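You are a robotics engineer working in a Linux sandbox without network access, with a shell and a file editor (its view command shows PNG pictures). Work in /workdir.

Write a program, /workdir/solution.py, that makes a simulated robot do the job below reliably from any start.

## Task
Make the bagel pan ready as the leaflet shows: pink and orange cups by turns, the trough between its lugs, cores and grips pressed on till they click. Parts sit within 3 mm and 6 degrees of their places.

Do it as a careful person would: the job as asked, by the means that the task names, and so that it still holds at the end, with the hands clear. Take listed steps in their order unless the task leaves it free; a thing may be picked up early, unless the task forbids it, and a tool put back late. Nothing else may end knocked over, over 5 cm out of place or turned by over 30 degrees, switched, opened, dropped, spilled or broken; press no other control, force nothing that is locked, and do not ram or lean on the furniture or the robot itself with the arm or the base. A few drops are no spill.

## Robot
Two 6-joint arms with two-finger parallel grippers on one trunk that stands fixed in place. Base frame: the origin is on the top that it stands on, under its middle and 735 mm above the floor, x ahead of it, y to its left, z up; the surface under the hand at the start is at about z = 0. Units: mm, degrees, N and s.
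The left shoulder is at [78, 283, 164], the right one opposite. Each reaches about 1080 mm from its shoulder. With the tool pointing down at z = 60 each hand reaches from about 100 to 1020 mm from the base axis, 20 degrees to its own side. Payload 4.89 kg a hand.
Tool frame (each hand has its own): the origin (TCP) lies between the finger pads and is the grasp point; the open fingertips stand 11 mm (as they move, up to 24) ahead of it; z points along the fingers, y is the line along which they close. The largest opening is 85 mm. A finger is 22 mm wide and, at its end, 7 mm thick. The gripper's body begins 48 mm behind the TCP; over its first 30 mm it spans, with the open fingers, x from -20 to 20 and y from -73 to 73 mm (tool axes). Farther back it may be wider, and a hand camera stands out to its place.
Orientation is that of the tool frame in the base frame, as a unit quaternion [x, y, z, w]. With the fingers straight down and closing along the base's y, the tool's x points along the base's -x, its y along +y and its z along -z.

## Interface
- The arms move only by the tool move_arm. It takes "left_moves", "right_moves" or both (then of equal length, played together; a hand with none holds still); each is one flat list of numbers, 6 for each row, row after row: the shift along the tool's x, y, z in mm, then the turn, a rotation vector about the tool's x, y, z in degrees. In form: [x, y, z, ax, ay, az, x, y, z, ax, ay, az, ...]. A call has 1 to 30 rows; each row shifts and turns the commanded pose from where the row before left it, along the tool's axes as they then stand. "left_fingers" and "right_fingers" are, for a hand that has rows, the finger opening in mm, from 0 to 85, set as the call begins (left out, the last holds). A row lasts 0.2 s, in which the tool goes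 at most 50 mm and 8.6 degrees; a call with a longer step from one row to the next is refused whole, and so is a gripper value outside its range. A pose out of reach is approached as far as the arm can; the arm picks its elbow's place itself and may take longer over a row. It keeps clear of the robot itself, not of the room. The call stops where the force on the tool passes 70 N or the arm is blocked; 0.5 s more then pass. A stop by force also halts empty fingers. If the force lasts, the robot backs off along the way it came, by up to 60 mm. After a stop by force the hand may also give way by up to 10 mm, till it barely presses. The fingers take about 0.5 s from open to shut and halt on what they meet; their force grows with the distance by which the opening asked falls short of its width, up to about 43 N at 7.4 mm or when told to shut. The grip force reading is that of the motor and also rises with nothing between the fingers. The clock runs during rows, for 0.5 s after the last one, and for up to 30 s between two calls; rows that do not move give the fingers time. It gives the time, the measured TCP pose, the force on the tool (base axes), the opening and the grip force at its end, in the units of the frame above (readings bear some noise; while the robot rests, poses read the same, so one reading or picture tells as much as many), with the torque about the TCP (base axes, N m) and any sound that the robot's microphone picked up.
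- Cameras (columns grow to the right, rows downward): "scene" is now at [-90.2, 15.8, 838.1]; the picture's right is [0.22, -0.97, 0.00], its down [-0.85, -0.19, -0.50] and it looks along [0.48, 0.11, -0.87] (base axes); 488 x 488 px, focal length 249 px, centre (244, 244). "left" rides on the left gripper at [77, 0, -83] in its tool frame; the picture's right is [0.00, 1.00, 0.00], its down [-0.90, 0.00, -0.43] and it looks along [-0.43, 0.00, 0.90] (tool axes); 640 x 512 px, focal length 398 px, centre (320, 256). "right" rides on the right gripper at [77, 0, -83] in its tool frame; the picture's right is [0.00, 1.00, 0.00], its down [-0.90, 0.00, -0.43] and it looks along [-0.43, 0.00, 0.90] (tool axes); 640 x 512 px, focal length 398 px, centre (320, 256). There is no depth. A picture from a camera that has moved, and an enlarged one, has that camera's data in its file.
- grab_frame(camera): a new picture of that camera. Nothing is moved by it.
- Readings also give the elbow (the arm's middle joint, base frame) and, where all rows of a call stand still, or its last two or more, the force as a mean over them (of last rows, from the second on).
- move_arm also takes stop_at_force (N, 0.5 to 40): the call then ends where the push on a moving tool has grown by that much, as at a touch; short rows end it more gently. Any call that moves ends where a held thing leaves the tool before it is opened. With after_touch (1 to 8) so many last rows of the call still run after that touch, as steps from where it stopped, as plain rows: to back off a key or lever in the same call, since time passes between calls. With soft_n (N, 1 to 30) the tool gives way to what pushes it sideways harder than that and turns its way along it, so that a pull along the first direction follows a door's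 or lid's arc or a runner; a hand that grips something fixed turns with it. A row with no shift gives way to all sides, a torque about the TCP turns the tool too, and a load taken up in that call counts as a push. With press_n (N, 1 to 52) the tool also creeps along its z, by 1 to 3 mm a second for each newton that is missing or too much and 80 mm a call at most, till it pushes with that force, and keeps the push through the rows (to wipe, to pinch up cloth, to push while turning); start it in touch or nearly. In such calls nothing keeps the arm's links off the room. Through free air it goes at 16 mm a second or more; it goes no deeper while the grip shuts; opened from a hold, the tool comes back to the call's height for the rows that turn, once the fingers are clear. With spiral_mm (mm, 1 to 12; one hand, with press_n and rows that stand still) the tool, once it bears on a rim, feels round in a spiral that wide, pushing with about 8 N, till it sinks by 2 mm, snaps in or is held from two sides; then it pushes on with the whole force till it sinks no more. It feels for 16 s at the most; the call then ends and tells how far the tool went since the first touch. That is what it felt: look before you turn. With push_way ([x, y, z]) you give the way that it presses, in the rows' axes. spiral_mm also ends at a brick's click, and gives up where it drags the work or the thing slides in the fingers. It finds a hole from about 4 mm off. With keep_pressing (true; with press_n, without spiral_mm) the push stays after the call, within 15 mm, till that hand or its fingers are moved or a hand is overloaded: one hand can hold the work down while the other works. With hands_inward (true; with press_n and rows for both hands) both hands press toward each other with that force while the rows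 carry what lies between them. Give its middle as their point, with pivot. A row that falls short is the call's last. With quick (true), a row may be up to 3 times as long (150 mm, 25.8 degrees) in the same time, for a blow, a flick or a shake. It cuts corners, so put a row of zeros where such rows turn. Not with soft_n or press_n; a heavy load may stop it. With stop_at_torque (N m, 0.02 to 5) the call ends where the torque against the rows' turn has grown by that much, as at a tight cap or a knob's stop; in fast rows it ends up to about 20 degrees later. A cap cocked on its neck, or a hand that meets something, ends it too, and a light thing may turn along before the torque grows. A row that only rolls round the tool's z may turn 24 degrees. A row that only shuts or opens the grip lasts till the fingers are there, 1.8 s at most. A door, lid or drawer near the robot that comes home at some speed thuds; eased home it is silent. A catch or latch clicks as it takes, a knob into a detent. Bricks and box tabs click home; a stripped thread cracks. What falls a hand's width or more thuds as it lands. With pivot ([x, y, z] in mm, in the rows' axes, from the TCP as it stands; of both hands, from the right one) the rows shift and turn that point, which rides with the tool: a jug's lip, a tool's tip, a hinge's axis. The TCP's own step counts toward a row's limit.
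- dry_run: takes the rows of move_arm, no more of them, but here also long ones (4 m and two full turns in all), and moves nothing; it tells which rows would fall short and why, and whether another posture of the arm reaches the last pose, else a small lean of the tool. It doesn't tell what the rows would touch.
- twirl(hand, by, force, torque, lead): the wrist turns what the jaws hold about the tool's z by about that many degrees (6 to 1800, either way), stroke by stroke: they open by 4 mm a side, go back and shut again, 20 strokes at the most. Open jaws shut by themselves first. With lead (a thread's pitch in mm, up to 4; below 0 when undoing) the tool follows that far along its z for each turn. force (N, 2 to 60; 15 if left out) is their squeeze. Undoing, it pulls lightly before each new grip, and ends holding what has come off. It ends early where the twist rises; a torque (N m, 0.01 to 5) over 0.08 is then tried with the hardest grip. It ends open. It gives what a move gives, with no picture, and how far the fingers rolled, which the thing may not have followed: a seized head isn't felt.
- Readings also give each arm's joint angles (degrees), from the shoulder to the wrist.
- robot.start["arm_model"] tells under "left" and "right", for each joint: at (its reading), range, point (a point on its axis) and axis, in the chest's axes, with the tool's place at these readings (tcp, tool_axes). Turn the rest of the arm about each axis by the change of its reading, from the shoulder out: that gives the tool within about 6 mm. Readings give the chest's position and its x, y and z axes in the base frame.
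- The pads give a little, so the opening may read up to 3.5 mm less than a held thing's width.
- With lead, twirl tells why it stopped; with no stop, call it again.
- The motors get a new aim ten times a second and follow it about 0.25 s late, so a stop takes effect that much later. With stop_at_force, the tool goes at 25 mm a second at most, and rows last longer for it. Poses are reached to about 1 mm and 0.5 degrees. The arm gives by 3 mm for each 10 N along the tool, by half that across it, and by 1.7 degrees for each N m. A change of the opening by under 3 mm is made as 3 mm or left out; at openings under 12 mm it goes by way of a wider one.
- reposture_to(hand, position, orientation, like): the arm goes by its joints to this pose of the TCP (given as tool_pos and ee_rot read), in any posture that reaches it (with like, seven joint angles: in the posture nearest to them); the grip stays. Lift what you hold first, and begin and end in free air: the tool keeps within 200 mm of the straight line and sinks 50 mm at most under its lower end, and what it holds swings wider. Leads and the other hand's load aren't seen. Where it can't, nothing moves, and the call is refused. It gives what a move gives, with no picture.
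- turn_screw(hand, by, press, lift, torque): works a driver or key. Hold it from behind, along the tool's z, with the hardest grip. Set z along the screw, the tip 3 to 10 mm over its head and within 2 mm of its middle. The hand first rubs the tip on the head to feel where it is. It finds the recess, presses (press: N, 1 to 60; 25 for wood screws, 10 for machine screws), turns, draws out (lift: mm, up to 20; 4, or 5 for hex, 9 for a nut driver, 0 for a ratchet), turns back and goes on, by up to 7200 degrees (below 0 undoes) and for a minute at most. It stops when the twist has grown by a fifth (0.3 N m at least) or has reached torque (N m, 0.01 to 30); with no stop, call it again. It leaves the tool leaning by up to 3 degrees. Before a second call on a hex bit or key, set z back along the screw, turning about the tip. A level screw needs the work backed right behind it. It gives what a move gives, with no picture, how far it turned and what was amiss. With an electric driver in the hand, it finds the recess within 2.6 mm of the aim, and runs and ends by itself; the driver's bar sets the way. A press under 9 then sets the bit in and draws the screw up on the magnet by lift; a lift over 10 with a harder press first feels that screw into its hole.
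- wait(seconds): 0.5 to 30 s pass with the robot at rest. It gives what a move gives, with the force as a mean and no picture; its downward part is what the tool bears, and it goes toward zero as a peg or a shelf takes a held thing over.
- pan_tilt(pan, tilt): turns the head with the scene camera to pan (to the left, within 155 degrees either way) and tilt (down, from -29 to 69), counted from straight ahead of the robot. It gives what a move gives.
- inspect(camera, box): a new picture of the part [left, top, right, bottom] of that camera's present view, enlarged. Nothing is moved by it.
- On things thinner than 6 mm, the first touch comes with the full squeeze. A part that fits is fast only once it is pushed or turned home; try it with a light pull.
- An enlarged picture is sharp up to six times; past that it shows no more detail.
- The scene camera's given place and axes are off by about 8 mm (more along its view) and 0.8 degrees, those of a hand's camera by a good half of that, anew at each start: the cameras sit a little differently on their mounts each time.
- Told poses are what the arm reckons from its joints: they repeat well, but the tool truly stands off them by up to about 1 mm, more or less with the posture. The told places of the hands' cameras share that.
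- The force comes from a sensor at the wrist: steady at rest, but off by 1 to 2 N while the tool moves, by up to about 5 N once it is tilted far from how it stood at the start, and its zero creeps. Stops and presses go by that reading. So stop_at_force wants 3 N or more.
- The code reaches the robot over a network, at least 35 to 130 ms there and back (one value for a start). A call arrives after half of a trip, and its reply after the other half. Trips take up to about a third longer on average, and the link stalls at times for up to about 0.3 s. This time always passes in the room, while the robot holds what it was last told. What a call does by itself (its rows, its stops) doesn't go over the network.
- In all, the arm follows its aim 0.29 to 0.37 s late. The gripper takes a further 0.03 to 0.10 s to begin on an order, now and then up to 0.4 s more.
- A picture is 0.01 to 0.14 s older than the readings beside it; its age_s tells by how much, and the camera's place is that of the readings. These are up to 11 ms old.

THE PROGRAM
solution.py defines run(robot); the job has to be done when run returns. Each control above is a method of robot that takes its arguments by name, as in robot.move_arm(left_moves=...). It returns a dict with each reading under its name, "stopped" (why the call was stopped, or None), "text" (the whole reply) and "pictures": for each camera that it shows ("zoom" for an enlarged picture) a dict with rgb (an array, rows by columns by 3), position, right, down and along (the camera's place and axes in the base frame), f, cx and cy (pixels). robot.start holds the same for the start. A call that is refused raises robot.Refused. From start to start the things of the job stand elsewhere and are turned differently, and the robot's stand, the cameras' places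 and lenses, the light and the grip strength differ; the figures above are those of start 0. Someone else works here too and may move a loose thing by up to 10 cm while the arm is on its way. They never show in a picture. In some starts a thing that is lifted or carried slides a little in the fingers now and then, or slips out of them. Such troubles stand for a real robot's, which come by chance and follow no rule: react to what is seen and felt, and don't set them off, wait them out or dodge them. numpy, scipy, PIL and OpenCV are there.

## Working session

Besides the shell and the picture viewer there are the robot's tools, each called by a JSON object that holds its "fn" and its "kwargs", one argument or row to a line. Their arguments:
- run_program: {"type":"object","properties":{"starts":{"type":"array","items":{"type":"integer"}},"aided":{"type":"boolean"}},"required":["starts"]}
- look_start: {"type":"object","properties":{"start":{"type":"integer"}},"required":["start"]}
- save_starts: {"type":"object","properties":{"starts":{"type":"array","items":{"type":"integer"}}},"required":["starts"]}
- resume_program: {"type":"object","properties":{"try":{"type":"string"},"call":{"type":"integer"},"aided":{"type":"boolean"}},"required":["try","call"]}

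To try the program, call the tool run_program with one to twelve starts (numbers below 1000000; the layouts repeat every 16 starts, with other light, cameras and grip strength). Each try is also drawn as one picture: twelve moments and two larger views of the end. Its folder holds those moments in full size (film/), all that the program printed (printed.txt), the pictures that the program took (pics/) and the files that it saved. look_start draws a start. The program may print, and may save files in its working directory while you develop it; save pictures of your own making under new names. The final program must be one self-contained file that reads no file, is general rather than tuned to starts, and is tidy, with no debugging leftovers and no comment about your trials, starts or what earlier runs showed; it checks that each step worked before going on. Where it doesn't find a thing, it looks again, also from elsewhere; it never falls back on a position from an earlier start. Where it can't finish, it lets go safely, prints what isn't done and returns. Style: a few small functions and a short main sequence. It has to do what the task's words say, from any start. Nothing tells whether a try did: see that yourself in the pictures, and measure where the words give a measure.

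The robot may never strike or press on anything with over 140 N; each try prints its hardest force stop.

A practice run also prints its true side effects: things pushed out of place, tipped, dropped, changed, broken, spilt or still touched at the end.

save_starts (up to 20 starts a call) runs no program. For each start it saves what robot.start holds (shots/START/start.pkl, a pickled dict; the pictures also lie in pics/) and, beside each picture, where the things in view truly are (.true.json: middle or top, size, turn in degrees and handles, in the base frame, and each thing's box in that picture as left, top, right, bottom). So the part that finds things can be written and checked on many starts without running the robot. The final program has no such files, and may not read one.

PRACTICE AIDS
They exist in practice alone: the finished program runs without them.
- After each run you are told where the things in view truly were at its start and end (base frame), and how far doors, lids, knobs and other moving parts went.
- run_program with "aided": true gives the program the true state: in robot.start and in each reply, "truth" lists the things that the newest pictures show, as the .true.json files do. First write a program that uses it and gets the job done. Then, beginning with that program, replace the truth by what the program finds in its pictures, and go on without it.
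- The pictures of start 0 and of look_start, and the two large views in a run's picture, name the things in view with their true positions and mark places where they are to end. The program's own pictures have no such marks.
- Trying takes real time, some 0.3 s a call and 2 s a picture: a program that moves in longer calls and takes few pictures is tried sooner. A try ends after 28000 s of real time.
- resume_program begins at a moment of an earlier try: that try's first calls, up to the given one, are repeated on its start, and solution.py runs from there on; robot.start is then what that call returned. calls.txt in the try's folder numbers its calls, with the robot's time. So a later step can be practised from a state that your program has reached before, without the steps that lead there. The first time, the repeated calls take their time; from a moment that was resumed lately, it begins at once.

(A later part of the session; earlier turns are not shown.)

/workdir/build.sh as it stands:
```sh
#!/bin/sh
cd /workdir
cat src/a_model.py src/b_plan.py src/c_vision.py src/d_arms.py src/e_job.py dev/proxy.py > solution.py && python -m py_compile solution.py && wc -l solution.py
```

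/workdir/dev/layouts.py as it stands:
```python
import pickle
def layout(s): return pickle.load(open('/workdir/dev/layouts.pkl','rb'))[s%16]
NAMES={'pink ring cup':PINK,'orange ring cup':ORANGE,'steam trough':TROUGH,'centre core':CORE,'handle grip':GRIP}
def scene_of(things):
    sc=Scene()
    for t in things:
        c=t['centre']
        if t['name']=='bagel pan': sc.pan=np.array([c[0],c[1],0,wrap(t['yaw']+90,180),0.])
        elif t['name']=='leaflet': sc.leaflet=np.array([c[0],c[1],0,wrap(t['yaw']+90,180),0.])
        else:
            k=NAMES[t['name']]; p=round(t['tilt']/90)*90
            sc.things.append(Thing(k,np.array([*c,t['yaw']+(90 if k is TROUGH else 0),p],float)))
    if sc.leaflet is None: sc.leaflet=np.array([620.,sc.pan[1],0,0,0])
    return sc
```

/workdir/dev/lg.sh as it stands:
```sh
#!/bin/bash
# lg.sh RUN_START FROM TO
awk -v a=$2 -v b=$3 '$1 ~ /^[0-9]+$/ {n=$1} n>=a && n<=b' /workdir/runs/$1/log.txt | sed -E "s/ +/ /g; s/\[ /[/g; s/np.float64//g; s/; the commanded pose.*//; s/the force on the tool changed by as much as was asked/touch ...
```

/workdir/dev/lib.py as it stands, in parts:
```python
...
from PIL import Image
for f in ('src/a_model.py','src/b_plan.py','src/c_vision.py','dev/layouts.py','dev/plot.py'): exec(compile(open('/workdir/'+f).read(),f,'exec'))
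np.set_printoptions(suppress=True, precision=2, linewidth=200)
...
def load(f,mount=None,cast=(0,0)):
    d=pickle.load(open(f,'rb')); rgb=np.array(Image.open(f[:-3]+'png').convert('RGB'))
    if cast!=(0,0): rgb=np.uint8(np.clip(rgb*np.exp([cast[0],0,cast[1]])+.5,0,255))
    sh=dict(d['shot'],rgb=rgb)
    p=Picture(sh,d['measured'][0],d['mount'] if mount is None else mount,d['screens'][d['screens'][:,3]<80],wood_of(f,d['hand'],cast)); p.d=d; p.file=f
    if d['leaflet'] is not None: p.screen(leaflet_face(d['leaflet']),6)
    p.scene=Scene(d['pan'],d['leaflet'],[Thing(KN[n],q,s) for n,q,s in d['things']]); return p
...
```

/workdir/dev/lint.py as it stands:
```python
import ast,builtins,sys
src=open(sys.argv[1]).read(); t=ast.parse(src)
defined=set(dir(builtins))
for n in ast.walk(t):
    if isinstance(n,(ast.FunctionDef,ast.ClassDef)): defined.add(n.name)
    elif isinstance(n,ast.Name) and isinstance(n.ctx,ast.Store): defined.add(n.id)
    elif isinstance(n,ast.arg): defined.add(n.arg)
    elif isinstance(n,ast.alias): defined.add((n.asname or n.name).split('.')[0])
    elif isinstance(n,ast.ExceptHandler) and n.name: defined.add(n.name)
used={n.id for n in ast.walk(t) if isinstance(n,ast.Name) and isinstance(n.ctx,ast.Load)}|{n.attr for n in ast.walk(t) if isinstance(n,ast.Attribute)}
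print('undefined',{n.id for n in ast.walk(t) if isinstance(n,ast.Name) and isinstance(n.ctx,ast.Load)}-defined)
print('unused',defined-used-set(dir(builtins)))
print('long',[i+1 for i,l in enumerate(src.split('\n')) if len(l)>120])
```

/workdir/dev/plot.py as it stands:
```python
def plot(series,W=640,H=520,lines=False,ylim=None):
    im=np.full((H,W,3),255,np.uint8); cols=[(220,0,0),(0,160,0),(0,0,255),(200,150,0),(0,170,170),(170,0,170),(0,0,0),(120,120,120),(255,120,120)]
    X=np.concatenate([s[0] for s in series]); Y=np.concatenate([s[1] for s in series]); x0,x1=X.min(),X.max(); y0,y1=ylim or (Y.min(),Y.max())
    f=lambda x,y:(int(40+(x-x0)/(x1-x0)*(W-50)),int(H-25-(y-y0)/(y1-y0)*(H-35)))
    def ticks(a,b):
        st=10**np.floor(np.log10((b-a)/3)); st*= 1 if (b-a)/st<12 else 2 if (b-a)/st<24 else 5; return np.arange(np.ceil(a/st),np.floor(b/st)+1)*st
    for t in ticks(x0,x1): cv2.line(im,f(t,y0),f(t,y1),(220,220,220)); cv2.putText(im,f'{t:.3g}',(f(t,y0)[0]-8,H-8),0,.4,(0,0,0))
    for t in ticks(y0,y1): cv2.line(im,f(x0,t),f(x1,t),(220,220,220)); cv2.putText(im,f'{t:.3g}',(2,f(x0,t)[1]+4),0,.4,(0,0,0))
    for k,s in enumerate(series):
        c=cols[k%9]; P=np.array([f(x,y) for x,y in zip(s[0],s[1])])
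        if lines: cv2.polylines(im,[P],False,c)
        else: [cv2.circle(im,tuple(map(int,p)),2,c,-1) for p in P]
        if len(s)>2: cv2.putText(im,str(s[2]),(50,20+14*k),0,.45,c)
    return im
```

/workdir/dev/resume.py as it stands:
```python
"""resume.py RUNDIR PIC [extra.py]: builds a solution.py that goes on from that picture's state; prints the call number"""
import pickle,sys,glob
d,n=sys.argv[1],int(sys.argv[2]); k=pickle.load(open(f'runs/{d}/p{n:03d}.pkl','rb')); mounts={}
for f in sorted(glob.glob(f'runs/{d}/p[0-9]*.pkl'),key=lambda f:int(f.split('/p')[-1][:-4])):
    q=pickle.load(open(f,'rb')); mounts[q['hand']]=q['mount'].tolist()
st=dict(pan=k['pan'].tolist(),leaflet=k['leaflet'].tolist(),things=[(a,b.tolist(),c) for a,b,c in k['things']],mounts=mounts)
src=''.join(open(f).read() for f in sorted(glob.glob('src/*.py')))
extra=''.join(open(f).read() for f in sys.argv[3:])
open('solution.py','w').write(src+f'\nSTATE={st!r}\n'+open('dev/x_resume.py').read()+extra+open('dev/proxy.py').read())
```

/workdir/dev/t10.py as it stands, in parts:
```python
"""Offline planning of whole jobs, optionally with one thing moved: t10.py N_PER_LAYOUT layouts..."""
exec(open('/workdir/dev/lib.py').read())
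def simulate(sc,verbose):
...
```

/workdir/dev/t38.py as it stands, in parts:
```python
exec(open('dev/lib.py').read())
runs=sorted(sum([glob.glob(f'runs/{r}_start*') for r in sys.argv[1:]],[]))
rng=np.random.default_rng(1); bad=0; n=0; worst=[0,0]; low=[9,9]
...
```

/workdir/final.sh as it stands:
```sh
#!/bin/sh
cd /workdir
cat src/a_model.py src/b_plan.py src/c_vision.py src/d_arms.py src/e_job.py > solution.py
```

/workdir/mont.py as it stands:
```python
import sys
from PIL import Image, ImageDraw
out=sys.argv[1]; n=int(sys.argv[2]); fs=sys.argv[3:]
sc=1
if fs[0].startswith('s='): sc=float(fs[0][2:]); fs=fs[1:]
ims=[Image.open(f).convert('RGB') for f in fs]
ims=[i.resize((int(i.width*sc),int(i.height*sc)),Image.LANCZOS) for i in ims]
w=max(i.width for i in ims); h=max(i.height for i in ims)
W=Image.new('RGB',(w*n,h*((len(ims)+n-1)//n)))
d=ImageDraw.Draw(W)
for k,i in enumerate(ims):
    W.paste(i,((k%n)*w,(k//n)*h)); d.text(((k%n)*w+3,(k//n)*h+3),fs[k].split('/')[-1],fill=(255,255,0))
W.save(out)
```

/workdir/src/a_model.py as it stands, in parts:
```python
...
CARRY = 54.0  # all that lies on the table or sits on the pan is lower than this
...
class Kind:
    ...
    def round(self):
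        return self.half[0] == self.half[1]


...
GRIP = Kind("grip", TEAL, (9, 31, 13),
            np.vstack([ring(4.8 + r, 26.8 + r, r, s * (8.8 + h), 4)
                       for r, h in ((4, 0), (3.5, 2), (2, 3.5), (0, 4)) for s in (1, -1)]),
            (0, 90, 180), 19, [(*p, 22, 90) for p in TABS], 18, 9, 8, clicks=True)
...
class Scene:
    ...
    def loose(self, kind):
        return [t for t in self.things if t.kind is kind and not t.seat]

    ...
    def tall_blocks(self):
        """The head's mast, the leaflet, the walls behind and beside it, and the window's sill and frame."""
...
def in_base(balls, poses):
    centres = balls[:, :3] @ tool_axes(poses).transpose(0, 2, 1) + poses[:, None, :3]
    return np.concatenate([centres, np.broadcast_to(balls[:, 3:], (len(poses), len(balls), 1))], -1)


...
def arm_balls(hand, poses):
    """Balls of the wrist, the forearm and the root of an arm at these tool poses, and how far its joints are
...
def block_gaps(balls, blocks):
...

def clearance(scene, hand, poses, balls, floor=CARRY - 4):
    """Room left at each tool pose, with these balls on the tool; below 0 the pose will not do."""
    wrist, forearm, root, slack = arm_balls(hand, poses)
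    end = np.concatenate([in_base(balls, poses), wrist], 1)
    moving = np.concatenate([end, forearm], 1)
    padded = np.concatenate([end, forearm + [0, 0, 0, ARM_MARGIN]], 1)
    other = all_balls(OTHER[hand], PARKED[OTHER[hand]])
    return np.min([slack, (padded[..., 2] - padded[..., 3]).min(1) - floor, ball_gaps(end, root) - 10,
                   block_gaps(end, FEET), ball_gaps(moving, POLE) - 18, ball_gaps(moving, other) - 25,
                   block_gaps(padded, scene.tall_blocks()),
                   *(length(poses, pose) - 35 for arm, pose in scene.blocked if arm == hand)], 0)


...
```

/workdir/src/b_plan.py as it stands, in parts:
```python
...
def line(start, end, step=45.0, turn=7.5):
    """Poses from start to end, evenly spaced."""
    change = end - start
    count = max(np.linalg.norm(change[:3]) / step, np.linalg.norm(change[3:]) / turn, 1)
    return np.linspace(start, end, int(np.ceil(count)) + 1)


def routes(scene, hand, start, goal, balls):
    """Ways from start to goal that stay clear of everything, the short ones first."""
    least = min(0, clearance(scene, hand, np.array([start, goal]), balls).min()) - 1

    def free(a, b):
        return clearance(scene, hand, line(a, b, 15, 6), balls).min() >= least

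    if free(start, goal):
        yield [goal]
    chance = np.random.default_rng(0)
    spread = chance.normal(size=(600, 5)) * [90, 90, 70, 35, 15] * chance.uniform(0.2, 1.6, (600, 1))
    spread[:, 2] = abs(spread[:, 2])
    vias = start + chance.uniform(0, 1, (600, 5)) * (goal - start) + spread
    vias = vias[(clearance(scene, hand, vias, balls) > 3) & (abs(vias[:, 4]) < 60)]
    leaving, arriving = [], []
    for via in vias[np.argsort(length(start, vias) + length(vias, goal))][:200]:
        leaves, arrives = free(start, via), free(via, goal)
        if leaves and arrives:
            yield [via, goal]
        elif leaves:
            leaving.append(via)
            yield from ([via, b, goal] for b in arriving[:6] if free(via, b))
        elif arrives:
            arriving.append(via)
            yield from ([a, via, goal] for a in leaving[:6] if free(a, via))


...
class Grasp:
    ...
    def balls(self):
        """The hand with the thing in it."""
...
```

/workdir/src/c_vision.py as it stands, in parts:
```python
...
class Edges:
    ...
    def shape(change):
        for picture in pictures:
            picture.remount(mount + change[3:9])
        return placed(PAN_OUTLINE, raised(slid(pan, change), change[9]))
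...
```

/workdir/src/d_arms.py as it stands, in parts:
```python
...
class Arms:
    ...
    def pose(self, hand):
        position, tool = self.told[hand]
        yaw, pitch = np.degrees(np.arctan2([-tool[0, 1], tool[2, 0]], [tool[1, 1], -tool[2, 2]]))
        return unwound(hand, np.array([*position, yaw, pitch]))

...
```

```bash
cd /workdir && cat dev/x_resume.py; cat runs/040_start153/printed.txt; dev/lg.sh 040_start153 0 300 200 | grep -v "^seated" | grep -v "n[0-9]* {f: 85" | head -120
```

```text
def run(robot):
    robot.start['pictures'] = {h: robot.grab_frame(camera=h)['pictures'][h] for h in SIDE}
    r = robot.wait(seconds=0.5); r['pictures'] = robot.start['pictures']; robot.start = r
    KN = {k.name: k for k in KINDS}
    scene = Scene(np.array(STATE['pan']), np.array(STATE['leaflet']), [Thing(KN[n], np.array(p), s) for n, p, s in STATE['things']])
    arms = Arms(robot, scene)
    arms.mounts = {h: np.array(m) for h, m in STATE['mounts'].items()}
    try:
        fit_all(arms)
    except Trouble as trouble:
        print("Not done:", trouble)
Not done: the grip is not where it was
THINGS [('trough', array([274.74, 105.41, 16. , 9.01, 0. ])), ('pink cup', array([333.99, 114.81, 16. , 9.01, 0. ])), ('pink cup', array([229.26, 9.09, 16. , 9.01, 0. ])), ('pink cup', array([201.69, 
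6 look right [483.93 -346.22 229.3 45.04 25.06] handle grip [630.0, -95.0, 13.0] yaw -95.0 tilt 0 rel [-345.32 73.08 76.39]
9 look right [59.59 -157.1 229.39 75.01 25.06] centre core [229.0, 9.0, 26.0] yaw -93.0 tilt 0 rel [-271.81 -120.05 96.99]
12 look right [295.93 -250.03 229.42 0.06 25.05] handle grip [297.0, -40.0, 35.0] yaw -81.0 tilt 0 rel [-83.99 209.55 175.76]
15 t575.9 right n13 {f: 73.0} [298.9, -23.7, 85.9] F [0.0, 0.6, 0.4] w 73.2 0.1
MOVE grip right [299.04 -24.09 13. -80.99 90. ] [299.04 -24.09 32.36 -80.99 0. ] -> [295. -175. 9. 0. 90.] [295. -175. 28.36 -0. 0. ] None 138
16 look right [299. -23.97 86.22 -80.96 -0.05] handle grip [297.0, -40.0, 35.0] yaw -81.0 tilt 0 rel [-15.65 -4.44 50.95]
TROUBLE the grip is not where it was
19 look right [344.16 105.5 179.64 0.01 24.99] centre core [333.0, 114.0, 26.0] yaw -123.0 tilt 0 rel [-54.94 8.91 143.15]
refind [274.52 105.2 0. 9.02 0. ] True
22 t584.5 right n13 {f: 57.8} [603.1, -98.1, 84.5] F [1.5, 0.3, -0.1] w 58.5 0.1
MOVE grip right [630.64 -94.79 13. -94.42 0. ] [602.39 -98.36 30.62 31.58 -40. ] -> [570. -175. 13. -45. 0.] [554.33 -198.77 30.62 81. -40. ] None 256
23 look right [602.61 -98.28 84.59 31.55 -40.02] handle grip [630.0, -95.0, 13.0] yaw -95.0 tilt 0 rel [27.25 -11.26 70.54]
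24 t586.0 right n2 {} [603.7, -97.0, 84.4] F [1.5, 0.4, -0.4] w 58.5 0.0
25 t589.1 right n12 {stop: 7} [602.9, -97.6, 30.1] F [1.7, 0.3, 0.2] w 58.5 0.1
26 t590.7 right n3 {f: 0.0} [602.8, -97.7, 30.5] F [1.5, -0.3, 0.1] w 18.0 35.0
27 t592.0 right n3 {f: 0.0} [602.9, -97.7, 30.5] F [1.5, 0.0, 0.0] w 18.0 34.4
28 t593.5 right n4 {} [602.9, -97.7, 84.7] F [1.9, 0.2, -0.8] w 18.0 35.0
30 t595.8 right n8 {} [554.0, -199.4, 84.3] F [1.5, -1.5, -0.2] w 18.0 34.7
31 look right [554.17 -199.34 84.44 80.99 -40.06] handle grip [559.0, -163.0, 67.0] yaw -8.0 tilt 0 rel [-16.88 0.7 36.93]
32 t600.8 right n21 {stop: 4} [554.3, -199.0, 30.4] F [1.8, -1.1, 1.1] w 18.0 34.7 stopped in row 21 : touch
33 t602.3 right n3 {f: 25.0} [554.3, -199.0, 30.4] F [2.0, -1.3, 0.6] w 25.2 0.0
34 t603.8 right n4 {} [554.3, -199.0, 84.7] F [1.7, -1.2, 0.4] w 25.2 0.0
36 look right [554.3 -199. 84.56 80.97 -40.3 ] handle grip [560.0, -162.0, 13.0] yaw -8.0 tilt 0 rel [17.66 0.05 78.84]
39 t608.7 right n7 {f: 29.0} [563.3, -161.7, 88.2] F [-0.1, 0.5, 0.9] w 29.2 0.0
MOVE grip right [562.92 -161.78 13. -14.04 0. ] [562.92 -161.78 34.17 75.96 0. ] -> [251.55 249.89 35. 99.02 0. ] [251.55 249.89 56.17 189.02 0. ] (0, 146.5, 22, 90) 84
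40 look right [563.03 -161.76 88.18 75.98 0.04] handle grip [560.0, -162.0, 13.0] yaw -8.0 tilt 0 rel [0.9 3.37 75.19]
41 t610.2 right n2 {} [560.3, -162.1, 88.0] F [-0.1, 0.8, 0.5] w 29.2 0.1
42 t613.3 right n12 {stop: 7} [560.1, -162.1, 34.2] F [-0.4, 0.4, 0.8] w 29.2 0.1
43 t614.8 right n3 {f: 0.0} [560.1, -162.1, 34.3] F [-0.2, 0.5, 1.0] w 18.0 34.9
44 t616.1 right n3 {f: 0.0} [560.1, -162.1, 34.3] F [-0.3, 0.5, 1.0] w 18.0 35.5
45 t617.6 right n4 {} [560.6, -162.3, 88.1] F [-0.4, 0.5, 0.3] w 18.0 34.5
47 t621.6 right n16 {} [251.9, 250.5, 87.8] F [0.3, 0.2, 0.5] w 18.0 34.9
48 look right [251.88 250.11 88.15 189. -0.01] handle grip [252.0, 250.0, 64.0] yaw 99.0 tilt 0 rel [0.03 0.41 23.8 ]
49 t623.2 right n3 {stop: 7} [252.0, 250.4, 79.3] F [-0.1, 0.7, 0.2] w 18.0 35.0
50 t627.1 right n20 {stop: 8} [251.4, 250.4, 60.3] F [-1.2, -0.4, 1.8] w 18.0 35.2 stopped in row 17 : touch
51 t629.3 right n9 {stop: 22} [251.2, 250.1, 59.2] F [-0.5, 1.8, 1.0] w 18.0 34.4 heard: snap stopped in row 8 : touch
insert grip (0, 0) [-0.67 0.16 2.9 -0.07 0.13] True
52 t631.0 right n3 {f: 25.0} [251.6, 250.4, 59.2] F [-0.1, 0.7, 0.4] w 25.2 0.0
53 t632.3 right n3 {} [251.7, 250.3, 88.0] F [0.4, 0.7, 0.7] w 25.2 0.0
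55 look right [251.35 250.16 88.21 188.95 0.13] handle grip [251.0, 250.0, 35.0] yaw 99.0 tilt 0 rel [-0.76 0.41 53. ]
58 t641.5 right n30 {f: 73.0} [291.4, -4.0, 76.0] F [-0.4, 0.7, 0.5] w 73.2 0.0
59 t643.6 right n7 {f: 73.0} [299.4, -54.6, 74.1] F [-0.3, 0.7, 0.8] w 73.2 0.0
MOVE grip right [298.84 -54.13 9. 99.08 90. ] [298.84 -54.13 21.36 -80.92 0. ] -> [295. -175. 9. 0. 90.] [295. -175. 21.36 180. 0. ] None 87
60 look right [299.01 -54.27 74.98 -80.94 0. ] handle grip [297.0, -40.0, 35.0] yaw -81.0 tilt 0 rel [14.79 0.03 39.1 ]
TROUBLE the grip is not where it was
63 look right [344.46 105.14 179.64 -0.07 25.02] centre core [333.0, 114.0, 26.0] yaw -123.0 tilt 0 rel [-53.84 8.78 143.74]
refind [274.63 105.53 0. 8.96 0. ] True
66 t652.2 right n15 {f: 73.0} [299.4, -53.9, 75.1] F [0.1, 0.6, 0.9] w 73.2 0.1
MOVE grip right [298.64 -53.82 9. 99.07 90. ] [298.64 -53.82 21.36 99.07 0. ] -> [295. -175. 9. 0. 90.] [295. -175. 21.36 0. 0. ] None 53
67 look right [298.87 -53.85 75.28 99.05 -0.02] handle grip [297.0, -40.0, 35.0] yaw -81.0 tilt 0 rel [-14.05 0.25 40.12]
TROUBLE the grip is not where it was
70 look right [344.53 105.52 179.58 -0.01 25.02] centre core [333.0, 114.0, 26.0] yaw -123.0 tilt 0 rel [-53.76 9.45 143.48]
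refind [274.94 105.55 0. 8.97 0. ] True
73 t661.1 right n15 {f: 73.0} [299.4, -54.1, 74.5] F [-0.1, 0.8, 0.5] w 73.2 0.1
MOVE grip right [298.98 -53.99 9. 99.08 90. ] [298.98 -53.99 21.36 99.08 0. ] -> [295. -175. 9. 0. 90.] [295. -175. 21.36 0. 0. ] None 52
74 look right [299.11 -54.02 75.1 99.06 -0.01] handle grip [297.0, -40.0, 35.0] yaw -81.0 tilt 0 rel [-14.28 -0.06 39.51]
TROUBLE the grip is not where it was
77 look right [344.72 105.57 179.79 -0.01 24.99] centre core [333.0, 114.0, 26.0] yaw -123.0 tilt 0 rel [-53.89 8.09 144.25]
refind [275. 105.43 0. 8.95 0. ] True
80 t670.1 right n15 {f: 73.0} [299.2, -53.7, 75.8] F [0.0, 0.7, 0.9] w 73.2 0.0
MOVE grip right [299.02 -53.88 9. 99.01 90. ] [299.02 -53.88 21.36 99.01 0. ] -> [295. -175. 9. 0. 90.] [295. -175. 21.36 -0. 0. ] None 53
81 look right [299.08 -53.83 75.49 99.03 0.02] handle grip [297.0, -40.0, 35.0] yaw -81.0 tilt 0 rel [-13.93 -0.05 40.78]
TROUBLE the grip is not where it was
84 look right [344.68 105.3 179.82 0.07 24.99] centre core [333.0, 114.0, 26.0] yaw -123.0 tilt 0 rel [-54.24 9.22 144.17]
refind [275. 105.42 0. 8.98 0. ] True
87 t679.0 right n15 {f: 73.0} [298.9, -54.1, 75.3] F [0.3, 0.6, 0.9] w 73.2 0.0
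MOVE grip right [299.13 -53.83 9. 99.04 90. ] [299.13 -53.83 21.36 99.04 0. ] -> [295. -175. 9. 0. 90.] [295. -175. 21.36 0. 0. ] None 53
88 look right [299.06 -53.91 75.34 99.06 -0. ] handle grip [297.0, -40.0, 35.0] yaw -81.0 tilt 0 rel [-14.21 -0.46 40.3 ]
TROUBLE the grip is not where it was
91 look right [344.88 105.32 179.76 -0.07 24.99] centre core [333.0, 114.0, 26.0] yaw -123.0 tilt 0 rel [-53.46 8.68 144.33]
refind [274.97 105.4 0. 8.93 0. ] True
94 t688.1 right n15 {f: 73.0} [299.1, -53.7, 75.9] F [0.0, 0.5, 0.9] w 73.2 0.1
MOVE grip right [298.99 -53.93 9. 99.05 90. ] [298.99 -53.93 21.36 99.05 0. ] -> [295. -175. 9. 0. 90.] [295. -175. 21.36 0. 0. ] None 53
95 look right [299.02 -53.86 75.52 99.01 0.04] handle grip [297.0, -40.0, 35.0] yaw -81.0 tilt 0 rel [-13.97 -0.17 40.86]
TROUBLE the grip is not where it was
98 look right [344.6 105.4 179.82 -0.02 24.98] centre core [333.0, 114.0, 26.0] yaw -123.0 tilt 0 rel [-54.3 9.25 144.1 ]
refind [274.84 105.62 0. 8.97 0. ] True
101 t697.2 right n15 {f: 73.0} [299.6, -53.8, 75.0] F [0.2, 1.1, 0.3] w 73.2 0.1
MOVE grip right [298.96 -53.8 9. 98.98 90. ] [298.96 -53.8 21.36 98.98 0. ] -> [295. -175. 9. 0. 90.] [295. -175. 21.36 -0. 0. ] None 52
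102 look right [299.15 -53.8 75.25 99.01 0.03] handle grip [297.0, -40.0, 35.0] yaw -81.0 tilt 0 rel [-14.11 0.55 39.97]
TROUBLE the grip is not where it was
105 look right [344.38 105.46 179.85 0.01 25.09] centre core [333.0, 114.0, 26.0] yaw -123.0 tilt 0 rel [-55.63 9.51 143.67]
refind [274.94 105.31 0. 9. 0. ] True
108 t706.2 right n15 {f: 73.0} [299.6, -54.3, 75.2] F [-0.3, 0.5, 0.3] w 73.2 0.1
MOVE grip right [299.16 -54.09 9. 99.05 90. ] [299.16 -54.09 21.36 99.05 0. ] -> [295. -175. 9. 0. 90.] [295. -175. 21.36 0. 0. ] None 52
109 look right [299.29 -54.15 75.31 99.04 -0.05] handle grip [297.0, -40.0, 35.0] yaw -81.0 tilt 0 rel [-14.42 0.34 40.24]
TROUBLE the grip is not where it was
112 look right [344.57 105.34 179.85 0.06 25.02] centre core [333.0, 114.0, 26.0] yaw -123.0 tilt 0 rel [-54.72 9.47 144.04]
refind [274.79 105.35 0. 8.97 0. ] True
115 t715.2 right n15 {f: 73.0} [299.1, -53.7, 75.5] F [0.1, 0.7, 0.8] w 73.2 0.0
MOVE grip right [298.94 -54.04 9. 99.04 90. ] [298.94 -54.04 21.36 99.04 0. ] -> [295. -175. 9. 0. 90.] [295. -175. 21.36 0. 0. ] None 52
116 look right [298.99 -53.94 75.4 99.05 0. ] handle grip [297.0, -40.0, 35.0] yaw -81.0 tilt 0 rel [-13.86 -0.09 40.5 ]
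TROUBLE the grip is not where it was
119 look right [344.56 105.36 179.94 -0.01 25.02] centre core [333.0, 114.0, 26.0] yaw -123.0 tilt 0 rel [-54.57 8.29 144.51]
refind [274.94 105.63 0. 8.96 0. ] True
122 t724.0 right n15 {f: 73.0} [299.3, -53.9, 75.8] F [-0.6, 0.4, -0.1] w 73.2 0.0
MOVE grip right [299.09 -53.79 9. 98.97 90. ] [299.09 -53.79 21.36 98.97 0. ] -> [295. -175. 9. 0. 90.] [295. -175. 21.36 -0. 0. ] None 52
123 look right [299.15 -53.82 75.49 99.01 0.02] handle grip [297.0, -40.0, 35.0] yaw -81.0 tilt 0 rel [-14.13 -0.1 40.78]
TROUBLE the grip is not where it was
126 look right [344.54 105.59 179.79 -0.04 24.99] centre core [333.0, 114.0, 26.0] yaw -123.0 tilt 0 rel [-54.42 8.24 144. ]
refind [275.01 105.55 0. 8.96 0. ] True
129 t733.1 right n15 {f: 73.0} [298.9, -54.4, 75.6] F [-0.1, 0.6, 0.5] w 73.2 0.1
MOVE grip right [299.14 -53.92 9. 99.02 90. ] [299.14 -53.92 21.36 99.02 0. ] -> [295. -175. 9. 0. 90.] [295. -175. 21.36 0. 0. ] None 52
130 look right [299.07 -54.06 75.43 98.99 -0.03] handle grip [297.0, -40.0, 35.0] yaw -81.0 tilt 0 rel [-14.46 -0.41 40.62]
TROUBLE the grip is not where it was
133 look right [344.68 105.59 180. -0.04 24.99] centre core [333.0, 114.0, 26.0] yaw -123.0 tilt 0 rel [-54.45 8.04 144.76]
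refind [275.13 105.74 0. 8.99 0. ] True
136 t742.1 right n15 {f: 73.0} [299.3, -54.5, 75.3] F [0.3, 1.1, 0.4] w 73.2 0.1
MOVE grip right [299.28 -53.7 9. 99. 90. ] [299.28 -53.7 21.36 99. 0. ] -> [295. -175. 9. 0. 90.] [295. -175. 21.36 -0. 0. ] None 52
137 look right [299.29 -53.94 75.34 98.98 0.07] handle grip [297.0, -40.0, 35.0] yaw -81.0 tilt 0 rel [-14.86 0.07 40.24]
TROUBLE the grip is not where it was
real 339 cpu 23
```

```bash
cd /workdir && cat > /tmp/a.py <<'E'
import pickle,glob,numpy as np
n=0
for d in sorted(glob.glob('runs/0[23]*_start*')):
    fs=sorted(glob.glob(d+'/p[0-9]*.pkl'),key=lambda f:int(f.split('/p')[-1][:-4]))
    if len(fs)<60: continue
    n+=1; P={}
    for f in fs:
        for t in pickle.load(open(f,'rb'))['truth'] or []:
            if t['name'] in('leaflet','bagel pan'): P.setdefault(t['name'],[]).append((f[-7:-4],t['centre']))
    for k,v in P.items():
        for (a,p),(b,q) in zip(v,v[1:]):
            if np.linalg.norm(np.subtract(p,q))>6: print(d,k,a,b,p,q)
print(n)
E
python3 /tmp/a.py
```

```text
runs/035_start131 bagel pan 175 186 [239.0, 0.0, 20.0] [237.0, -8.0, 20.0]
runs/036_start147 leaflet 454 462 [469.0, 42.0, 133.0] [468.0, 49.0, 133.0]
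runs/036_start163 leaflet 469 477 [469.0, 42.0, 133.0] [468.0, 49.0, 133.0]
runs/039_start145 bagel pan 058 070 [327.0, -31.0, 20.0] [318.0, -31.0, 20.0]
runs/039_start179 leaflet 479 487 [469.0, 42.0, 133.0] [467.0, 50.0, 133.0]
108
```

```bash
cd /workdir && dev/lg.sh 039_start179 470 500 200 | grep -v "^seated"; python3 mont.py pics/a.png 2 runs/039_start179/p479.png runs/039_start179/p487.png; python3 -c "
import pickle; d=pickle.load(open('runs/039_start179/p479.pkl','rb')); print(d['leaflet'],d['pan'],d['things'][-3:])"
```

```text
470 t698.2 right n4 {} [175.5, 89.4, 94.0] F [-0.2, -0.4, -0.1] w 26.4 0.0
471 t700.0 right n3 {f: 85.0} [175.5, 89.5, 94.0] F [-0.2, -0.1, 0.0] w 85.2 0.2
472 look right [175.43 89.54 94. 1.03 0.03] centre core [175.0, 89.0, 26.0] yaw -104.0 tilt 0 rel [0.37 -0.49 68. ]
474 t702.5 right n6 {f: 85.0} [307.5, 4.1, 179.9] F [-0.1, 0.2, -0.2] w 85.2 0.1
475 look right [307.48 3.88 179.91 0.03 25.02] centre core [299.0, 6.0, 26.0] yaw -157.0 tilt 0 rel [-57.52 1.55 143.01]
refind [238.23 3.63 0. 2.04 0. ] True
478 t709.2 right n22 {f: 29.0} [435.3, -216.9, 86.9] F [-1.0, 0.6, -1.2] w 28.8 0.1
MOVE grip right [442.49 -212.97 13. -58.4 0. ] [436.03 -216.94 32.14 -148.4 30. ] -> [233.01 150.04 35. 92.04 0. ] [240.59 150.31 54.14 2.04 30. ] (0, 146.5, 22, 90) 83
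479 look right [435.81 -216.93 86.37 -148.42 29.98] handle grip [442.0, -213.0, 13.0] yaw -58.0 tilt 0 rel [-30.16 -0.01 67.91]
480 t710.8 right n2 {} [436.2, -216.6, 86.9] F [-0.4, 0.2, -1.4] w 28.8 0.1
481 t714.0 right n12 {stop: 7} [435.9, -216.7, 31.8] F [-0.6, 0.3, -1.1] w 28.8 0.2
482 t716.0 right n3 {f: 0.0} [435.9, -216.8, 31.8] F [-0.3, -0.1, -1.0] w 18.0 21.1
483 t717.3 right n3 {f: 0.0} [435.9, -216.8, 31.8] F [-0.3, -0.1, -1.2] w 18.0 20.6
484 t718.9 right n4 {} [435.9, -216.8, 85.7] F [-0.4, 0.3, -2.0] w 18.0 20.9
486 t725.1 right n24 {} [240.8, 150.4, 86.5] F [0.5, -0.2, 0.4] w 18.0 20.7
487 look right [240.65 150.33 86.01 2.03 30.05] handle grip [233.0, 150.0, 68.0] yaw 92.0 tilt 0 rel [-2.54 -0.15 19.92]
488 t726.9 right n3 {stop: 7} [240.6, 150.2, 77.5] F [0.2, 0.0, 0.5] w 18.0 20.9
489 t731.2 right n20 {stop: 8} [240.9, 150.8, 55.4] F [0.4, -0.1, 2.2] w 18.0 20.6 stopped in row 19 : touch
490 t733.6 right n9 {stop: 22} [241.1, 150.6, 53.9] F [0.1, 0.1, 1.3] w 18.0 20.8 heard: snap stopped in row 9 : touch
insert grip (0, 0) [0.36 0.06 0.1 0.2 0.63] True
491 t735.1 right n3 {f: 25.0} [241.1, 150.6, 53.9] F [0.2, 0.2, 0.7] w 25.2 0.0
492 t736.5 right n3 {} [240.9, 150.2, 85.9] F [0.0, -0.2, 0.0] w 25.2 0.0
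493 t738.3 right n3 {f: 85.0} [240.9, 150.2, 85.8] F [-0.1, 0.1, 0.0] w 84.8 0.0
494 look right [241.04 150.48 85.83 2.22 30.59] handle grip [233.0, 150.0, 35.0] yaw 92.0 tilt 0 rel [-18.96 -0.01 47.79]
497 t741.7 right n10 {f: 29.0} [267.5, -181.0, 88.7] F [0.3, 0.5, 0.6] w 29.2 0.2
MOVE grip right [268.1 -180.96 13. 73.9 0. ] [268.1 -180.96 34.17 -16.1 0. ] -> [243.23 -142.69 35. 92. 0. ] [243.23 -142.69 56.17 2. 0. ] (0, -146.5, 22, 90) 32
498 look right [267.92 -180.97 88.33 -16.07 -0.04] handle grip [268.0, -181.0, 13.0] yaw -106.0 tilt 0 rel [-0.29 0.42 75.7 ]
499 t743.3 right n2 {} [267.6, -180.8, 88.8] F [0.3, 0.5, 0.3] w 29.2 0.0
500 t746.5 right n12 {stop: 7} [268.3, -180.5, 35.1] F [-0.1, -0.2, 0.8] w 29.2 0.2
[ 4.68375e+02  4.37500e+01  0.00000e+00 -2.50000e-01  0.00000e+00] [238.22640102   3.62850332   0.           2.04042834   0.        ] [('core', array([181.39765443, -86.45198048,  25.3       ,   2.04042834,
         0.        ]), (-60, -88, 8.3, 0)), ('core', array([178.26444385,   1.49222338,  25.3       ,   2.04042834,
         0.        ]), (-60, 0, 8.3, 0)), ('core', array([175.13123326,  89.43642723,  25.3       ,   2.04042834,
         0.        ]), (-60, 88, 8.3, 0))]
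```

View /workdir/pics/a.png

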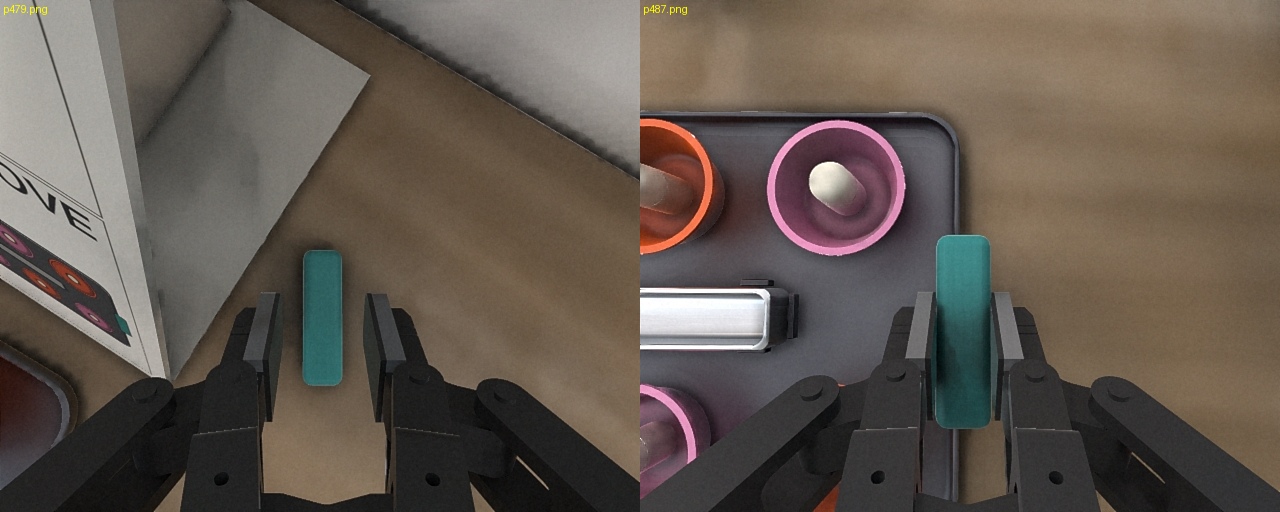

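```bash
cd /workdir && grep -n "^48[0-6]" runs/039_start179/calls.txt | cut -c1-220; cat > /tmp/a.py <<'E'
exec(open('/workdir/dev/lib.py').read())
p=load('runs/039_start179/p479.pkl'); sc=p.scene; sc.leaflet=np.array([469,42,0,0,0.])
print([t for t in p.d['truth'] if 'leaf' in t['name']])
th=min(sc.loose(GRIP),key=lambda t:-t.pose[0])
g=Grasp('right',th,np.array([436.03,-216.94,32.14,-148.4,30]),18,29,0)
hover=np.array([240.59,150.31,86.14,2.04,30])
sc2=replace(sc,leaflet=p.d['leaflet'])
r=next(routes(sc2,'right',g.above,hover,g.balls())); print(r)
cs=[g.pose,g.above,*r]; path=np.vstack([line(a,b,15,5) for a,b in zip(cs,cs[1:])])
L=sc.tall_blocks()[2:3]
for q in path:
    b=in_base(g.balls(),q[None]); w,f,_,_=arm_balls('right',q[None]); b=np.concatenate([b,w,f],1)
    gaps=[block_gaps(b[:,i:i+1],L)[0] for i in range(b.shape[1])]; i=int(np.argmin(gaps))
    if min(gaps)<25: print(q.round(),i,round(min(gaps),1),b[0,i].round(),g.balls()[i] if i<len(g.balls()) else '')
E
python3 /tmp/a.py
```

```text
480:480 710.8 s move_arm
481:481 714.0 s move_arm
482:482 716.0 s move_arm
483:483 717.3 s move_arm
484:484 718.9 s move_arm
485:485 719.5 s dry_run
486:486 725.1 s move_arm
[{'name': 'leaflet', 'centre': [469.0, 42.0, 133.0], 'size': [420.0, 193.0, 265.0], 'yaw': -90.0, 'tilt': 0, 'foot_top_z': [0.0, 265.0]}]
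[array([ 403.93, -216.22,   87.87, -152.46,   27.8 ]), array([ 341.26, -160.34,   96.85, -134.02,   27.21]), array([240.59, 150.31,  86.14,   2.04,  30.  ])]
[ 436. -217.   32. -148.   30.] 23 6.4 [ 385. -190.   82.   25.] [  0. -50. -58.  25.]
[ 436. -217.   46. -148.   30.] 26 8.8 [ 457. -204.  167.   24.] [ 82.   0. -93.  24.]
[ 436. -217.   59. -148.   30.] 26 10.7 [ 457. -204.  181.   24.] [ 82.   0. -93.  24.]
[ 436. -217.   73. -148.   30.] 19 12.5 [ 414. -197.   97.   14.] [  5.   -28.   -24.83  14.  ]
[ 436. -217.   86. -148.   30.] 19 15.2 [ 414. -197.  110.   14.] [  5.   -28.   -24.83  14.  ]
[ 436. -217.   86. -148.   30.] 19 15.2 [ 414. -197.  110.   14.] [  5.   -28.   -24.83  14.  ]
[ 425. -217.   87. -150.   29.] 15 18.3 [ 425. -199.   79.    8.] [  4.   -15.5   11.17   8.5 ]
[ 415. -216.   87. -151.   29.] 15 18.1 [ 415. -199.   79.    8.] [  4.   -15.5   11.17   8.5 ]
[ 404. -216.   88. -152.   28.] 15 19.1 [ 405. -198.   80.    8.] [  4.   -15.5   11.17   8.5 ]
[ 404. -216.   88. -152.   28.] 15 19.1 [ 405. -198.   80.    8.] [  4.   -15.5   11.17   8.5 ]
[ 393. -207.   89. -149.   28.] 39 11.2 [ 418. -192.   73.    9.] [18.05  0.   27.91  9.  ]
[ 383. -198.   91. -146.   28.] 38 0.7 [ 407. -182.   67.    9.] [14.05  0.   34.83  9.  ]
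[ 373. -188.   92. -143.   28.] 38 0.9 [ 395. -171.   68.    9.] [14.05  0.   34.83  9.  ]
[ 362. -179.   94. -140.   27.] 38 11.5 [ 384. -161.   69.    9.] [14.05  0.   34.83  9.  ]
[ 352. -170.   95. -137.   27.] 38 22.2 [ 373. -150.   71.    9.] [14.05  0.   34.83  9.  ]
```

```bash
cd /workdir && python3 - <<'E'
s=open('src/a_model.py').read()
s=s.replace('''def clearance(scene, hand, poses, balls, floor=CARRY - 4):
    """Room left at each tool pose, with these balls on the tool; below 0 the pose will not do."""''','''def clearance(scene, hand, poses, balls, floor=CARRY - 4, berth=0.0):
    """Room left at each tool pose, with these balls on the tool and this berth given to tall things; below 0 the
    pose will not do."""''')
s=s.replace("block_gaps(padded, scene.tall_blocks()),","block_gaps(padded, scene.tall_blocks()) - berth,")
open('src/a_model.py','w').write(s)
s=open('src/b_plan.py').read()
s=s.replace('''    least = min(0, clearance(scene, hand, np.array([start, goal]), balls).min()) - 1

    def free(a, b):
        return clearance(scene, hand, line(a, b, 15, 6), balls).min() >= least
''','''    ends = np.array([start, goal])
    least = min(0, clearance(scene, hand, ends, balls).min()) - 1
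    berth = next(b for b in (14, 11, 8, 4, 0) if clearance(scene, hand, ends, balls, berth=b).min() >= least)

    def free(a, b):
        return clearance(scene, hand, line(a, b, 15, 6), balls, berth=berth).min() >= least
''')
s=s.replace("vias = vias[(clearance(scene, hand, vias, balls) > 3)","vias = vias[(clearance(scene, hand, vias, balls, berth=berth) > 3)")
open('src/b_plan.py','w').write(s)
E
python3 /tmp/a.py | tail -n +2 | cut -c1-200; python3 dev/resume.py 039_start179 475; (python3 dev/t10.py 0 0 1 2 3 4 5 6 7 > /tmp/o1 2>&1 &) ; python3 dev/t10.py 0 8 9 10 11 12 13 14 15; sleep 10; cat /tmp/o1
```

```text
[array([ 366.39, -238.42,   88.24,  -91.32,   32.61]), array([240.59, 150.31,  86.14,   2.04,  30.  ])]
[ 436. -217.   32. -148.   30.] 23 6.4 [ 385. -190.   82.   25.] [  0. -50. -58.  25.]
[ 436. -217.   46. -148.   30.] 26 8.8 [ 457. -204.  167.   24.] [ 82.   0. -93.  24.]
[ 436. -217.   59. -148.   30.] 26 10.7 [ 457. -204.  181.   24.] [ 82.   0. -93.  24.]
[ 436. -217.   73. -148.   30.] 19 12.5 [ 414. -197.   97.   14.] [  5.   -28.   -24.83  14.  ]
[ 436. -217.   86. -148.   30.] 19 15.2 [ 414. -197.  110.   14.] [  5.   -28.   -24.83  14.  ]
[ 436. -217.   86. -148.   30.] 19 15.2 [ 414. -197.  110.   14.] [  5.   -28.   -24.83  14.  ]
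[ 430. -219.   86. -144.   30.] 38 20.1 [ 454. -201.   63.    9.] [14.05  0.   34.83  9.  ]
[ 424. -221.   86. -139.   30.] 38 20.0 [ 447. -201.   64.    9.] [14.05  0.   34.83  9.  ]
[ 419. -222.   87. -134.   31.] 38 19.9 [ 439. -201.   64.    9.] [14.05  0.   34.83  9.  ]
[ 413. -224.   87. -129.   31.] 38 20.0 [ 432. -201.   64.    9.] [14.05  0.   34.83  9.  ]
[ 407. -226.   87. -125.   31.] 38 20.2 [ 424. -201.   64.    9.] [14.05  0.   34.83  9.  ]
[ 401. -228.   87. -120.   31.] 38 20.6 [ 416. -202.   65.    9.] [14.05  0.   34.83  9.  ]
[ 395. -229.   87. -115.   32.] 38 21.1 [ 408. -202.   65.    9.] [14.05  0.   34.83  9.  ]
[ 390. -231.   88. -110.   32.] 38 22.2 [ 400. -203.   65.    9.] [14.05  0.   34.83  9.  ]
[ 384. -233.   88. -106.   32.] 38 24.9 [ 392. -204.   66.    9.] [14.05  0.   34.83  9.  ]
[ 348. -183.   88.  -78.   32.] 22 23.4 [ 404. -203.  137.   25.] [  0.  50. -58.  25.]
[ 344. -169.   88.  -75.   32.] 22 17.5 [ 400. -186.  137.   25.] [  0.  50. -58.  25.]
[ 339. -155.   88.  -71.   32.] 22 18.5 [ 397. -168.  137.   25.] [  0.  50. -58.  25.]
[ 335. -141.   88.  -68.   32.] 22 21.8 [ 393. -151.  137.   25.] [  0.  50. -58.  25.]
8 0 ok  tR pL pL pL oL oL oL cR cR cR cR cR cRS cR* cR gR gR* gR 7s
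9 0 ok  tR pL pL pL oL oL oL cR cR cR cR cR* cR cR* cR gR gRS gR* gR 7s
10 0 ok  tR pL pL pL oL oL oL cR cR cR cR cR cR* cR gR gR 5s
11 0 ok  tR pL pL pL oL oL oL cR cR cR cR cR* cR cRS cR* cR gR gRS gR* gR 6s
12 0 ok  tR pL pL pLS pL oL oL oL cR cR cR cR cRS cR* cR cRS cR* cR gR gL 7s
13 0 ok  tR pL pL pL oL oL oL cR cR cR cR cR cR* cR gR gR 5s
14 0 ok  tR pL pL pL oL oL oL cR cR cR cR cR cR gR gR* gR 5s
15 0 ok  tR pL pL pL oL oL oL cR cR cR cR cR* cR cR* cR gR gR* gR 7s
0 0 ok  tR pL pL pL oL oL oL cL cR cR cR cR cR* cR gR gR 8s
1 0 ok  tR pL pL pL oL oL oL cR cR cR cR cR* cR cR* cR gR gRS gR* gR 7s
2 0 ok  tR pL pL pL oL oL oL cR cR cR cR cR cR* cR gR gR* gRS gL 7s
3 0 ok  tR pL pL pL oL oL oL cR cR cR* cR cR* cR cRS cR* cR cRS cR* cR gR gR 9s
4 0 ok  tR pL pL pL oL oL oL cR cR cR cR cR cRS cR* cR gR gR 8s
5 0 ok  tR pL pL pL oL oL oL cR cR cR cR cR cR* cR gR gR 6s
6 0 ok  tR pL pL pL oL oL oL cR cR cR cR cL* cL cR* cR gR gR 7s
7 0 ok  tR pL pL pL oL oL oL cR cR cR cR cR* cR cR* cR gR gRS gR* gR 7s
```

{"fn": "resume_program", "kwargs": {
  "try": "039_start179",
  "call": 475,
  "aided": true
}}

```text
start 179: the program ran to its end; ended at 771 s after 44 calls; force stops 0; side effects: none; picture: runs/041_start179/film.png
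truly, at the start (base frame, mm): bagel pan middle [238.0, 3.0, 20.0], turned -88.0 degrees; pink ring cup middle [57.0, 247.0, 12.0], turned -102.0 degrees; orange ring cup middle [175.0, 230.0, 12.0], turned 22.0 degrees; pink ring cup middle [250.0, 325.0, 12.0], turned -99.0 degrees; orange ring cup middle [153.0, 329.0, 12.0], turned -85.0 degrees; pink ring cup middle [318.0, 221.0, 12.0], turned -100.0 degrees; orange ring cup middle [376.0, 344.0, 12.0], turned -101.0 degrees; steam trough middle [264.0, -281.0, 12.0], turned -97.0 degrees; centre core middle [-4.0, -84.0, 10.0], turned 80.0 degrees; centre core middle [41.0, -167.0, 10.0], turned 170.0 degrees; centre core middle [100.0, -231.0, 17.0], turned -129.0 degrees; centre core middle [148.0, -262.0, 17.0], turned -102.0 degrees; handle grip middle [268.0, -181.0, 13.0], turned -106.0 degrees; handle grip middle [442.0, -213.0, 13.0], turned -58.0 degrees; leaflet middle [469.0, 42.0, 133.0], turned -90.0 degrees
truly, at the end (base frame, mm): bagel pan middle [239.0, 4.0, 20.0], turned -88.0 degrees; pink ring cup middle [175.0, 89.0, 16.0], turned -56.0 degrees; orange ring cup middle [296.0, 94.0, 16.0], turned 68.0 degrees; pink ring cup middle [181.0, -87.0, 16.0], turned -85.0 degrees; orange ring cup middle [178.0, 1.0, 16.0], turned -100.0 degrees; pink ring cup middle [298.0, 5.0, 16.0], turned -100.0 degrees; orange ring cup middle [302.0, -82.0, 16.0], turned -53.0 degrees; steam trough middle [239.0, 4.0, 16.0], turned -88.0 degrees; centre core middle [179.0, 1.0, 26.0], turned 147.0 degrees; centre core middle [295.0, 94.0, 26.0], turned -81.0 degrees; centre core middle [176.0, 89.0, 26.0], turned -104.0 degrees; centre core middle [302.0, -82.0, 26.0], turned -149.0 degrees; centre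 core middle [298.0, 6.0, 26.0], turned -157.0 degrees; centre core middle [182.0, -87.0, 26.0], turned 104.0 degrees; handle grip middle [244.0, -143.0, 35.0], turned -88.0 degrees; handle grip middle [233.0, 150.0, 35.0], turned 92.0 degrees
```

```bash
cd /workdir && cat > dev/t40.py <<'E'
"""Moves of the leaflet and the pan in runs: t40.py RUN..."""
import pickle,glob,sys,numpy as np
for d in sorted(sum([glob.glob(f'runs/{r}_start*') for r in sys.argv[1:]],[])):
    fs=sorted(glob.glob(d+'/p[0-9]*.pkl'),key=lambda f:int(f.split('/p')[-1][:-4])); P={}
    for f in fs:
        for t in pickle.load(open(f,'rb'))['truth'] or []:
            if t['name'] in('leaflet','bagel pan'): P.setdefault(t['name'],[]).append((f[-7:-4],t['centre']))
    for k,v in P.items():
        for (a,p),(b,q) in zip(v,v[1:]):
            if np.linalg.norm(np.subtract(p,q))>(1.5 if k=='leaflet' else 3): print(d,k,a,b,p,q)
    if len(sys.argv)==2: print(d,{k:(len(v),v[-1]) for k,v in P.items()})
E
python3 dev/t40.py 041; python3 dev/t40.py 031 033 034 035 036 039
```

```text
runs/041_start179 {'bagel pan': (7, ('044', [239.0, 4.0, 20.0])), 'leaflet': (6, ('041', [469.0, 42.0, 133.0]))}
runs/033_start98 leaflet 182 190 [588.0, 0.0, 133.0] [589.0, -3.0, 133.0]
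runs/035_start131 bagel pan 155 166 [238.0, 3.0, 20.0] [239.0, 0.0, 20.0]
runs/035_start131 bagel pan 175 186 [239.0, 0.0, 20.0] [237.0, -8.0, 20.0]
runs/036_start147 leaflet 454 462 [469.0, 42.0, 133.0] [468.0, 49.0, 133.0]
runs/036_start163 leaflet 469 477 [469.0, 42.0, 133.0] [468.0, 49.0, 133.0]
runs/039_start145 bagel pan 058 070 [327.0, -31.0, 20.0] [318.0, -31.0, 20.0]
runs/039_start179 leaflet 479 487 [469.0, 42.0, 133.0] [467.0, 50.0, 133.0]
```

```bash
cd /workdir && ./final.sh && python3 dev/lint.py solution.py; wc -l solution.py; ./build.sh
```

```text
undefined set()
unused {'run', '__init__', '_'}
long []
1531 solution.py
1590 solution.py
```

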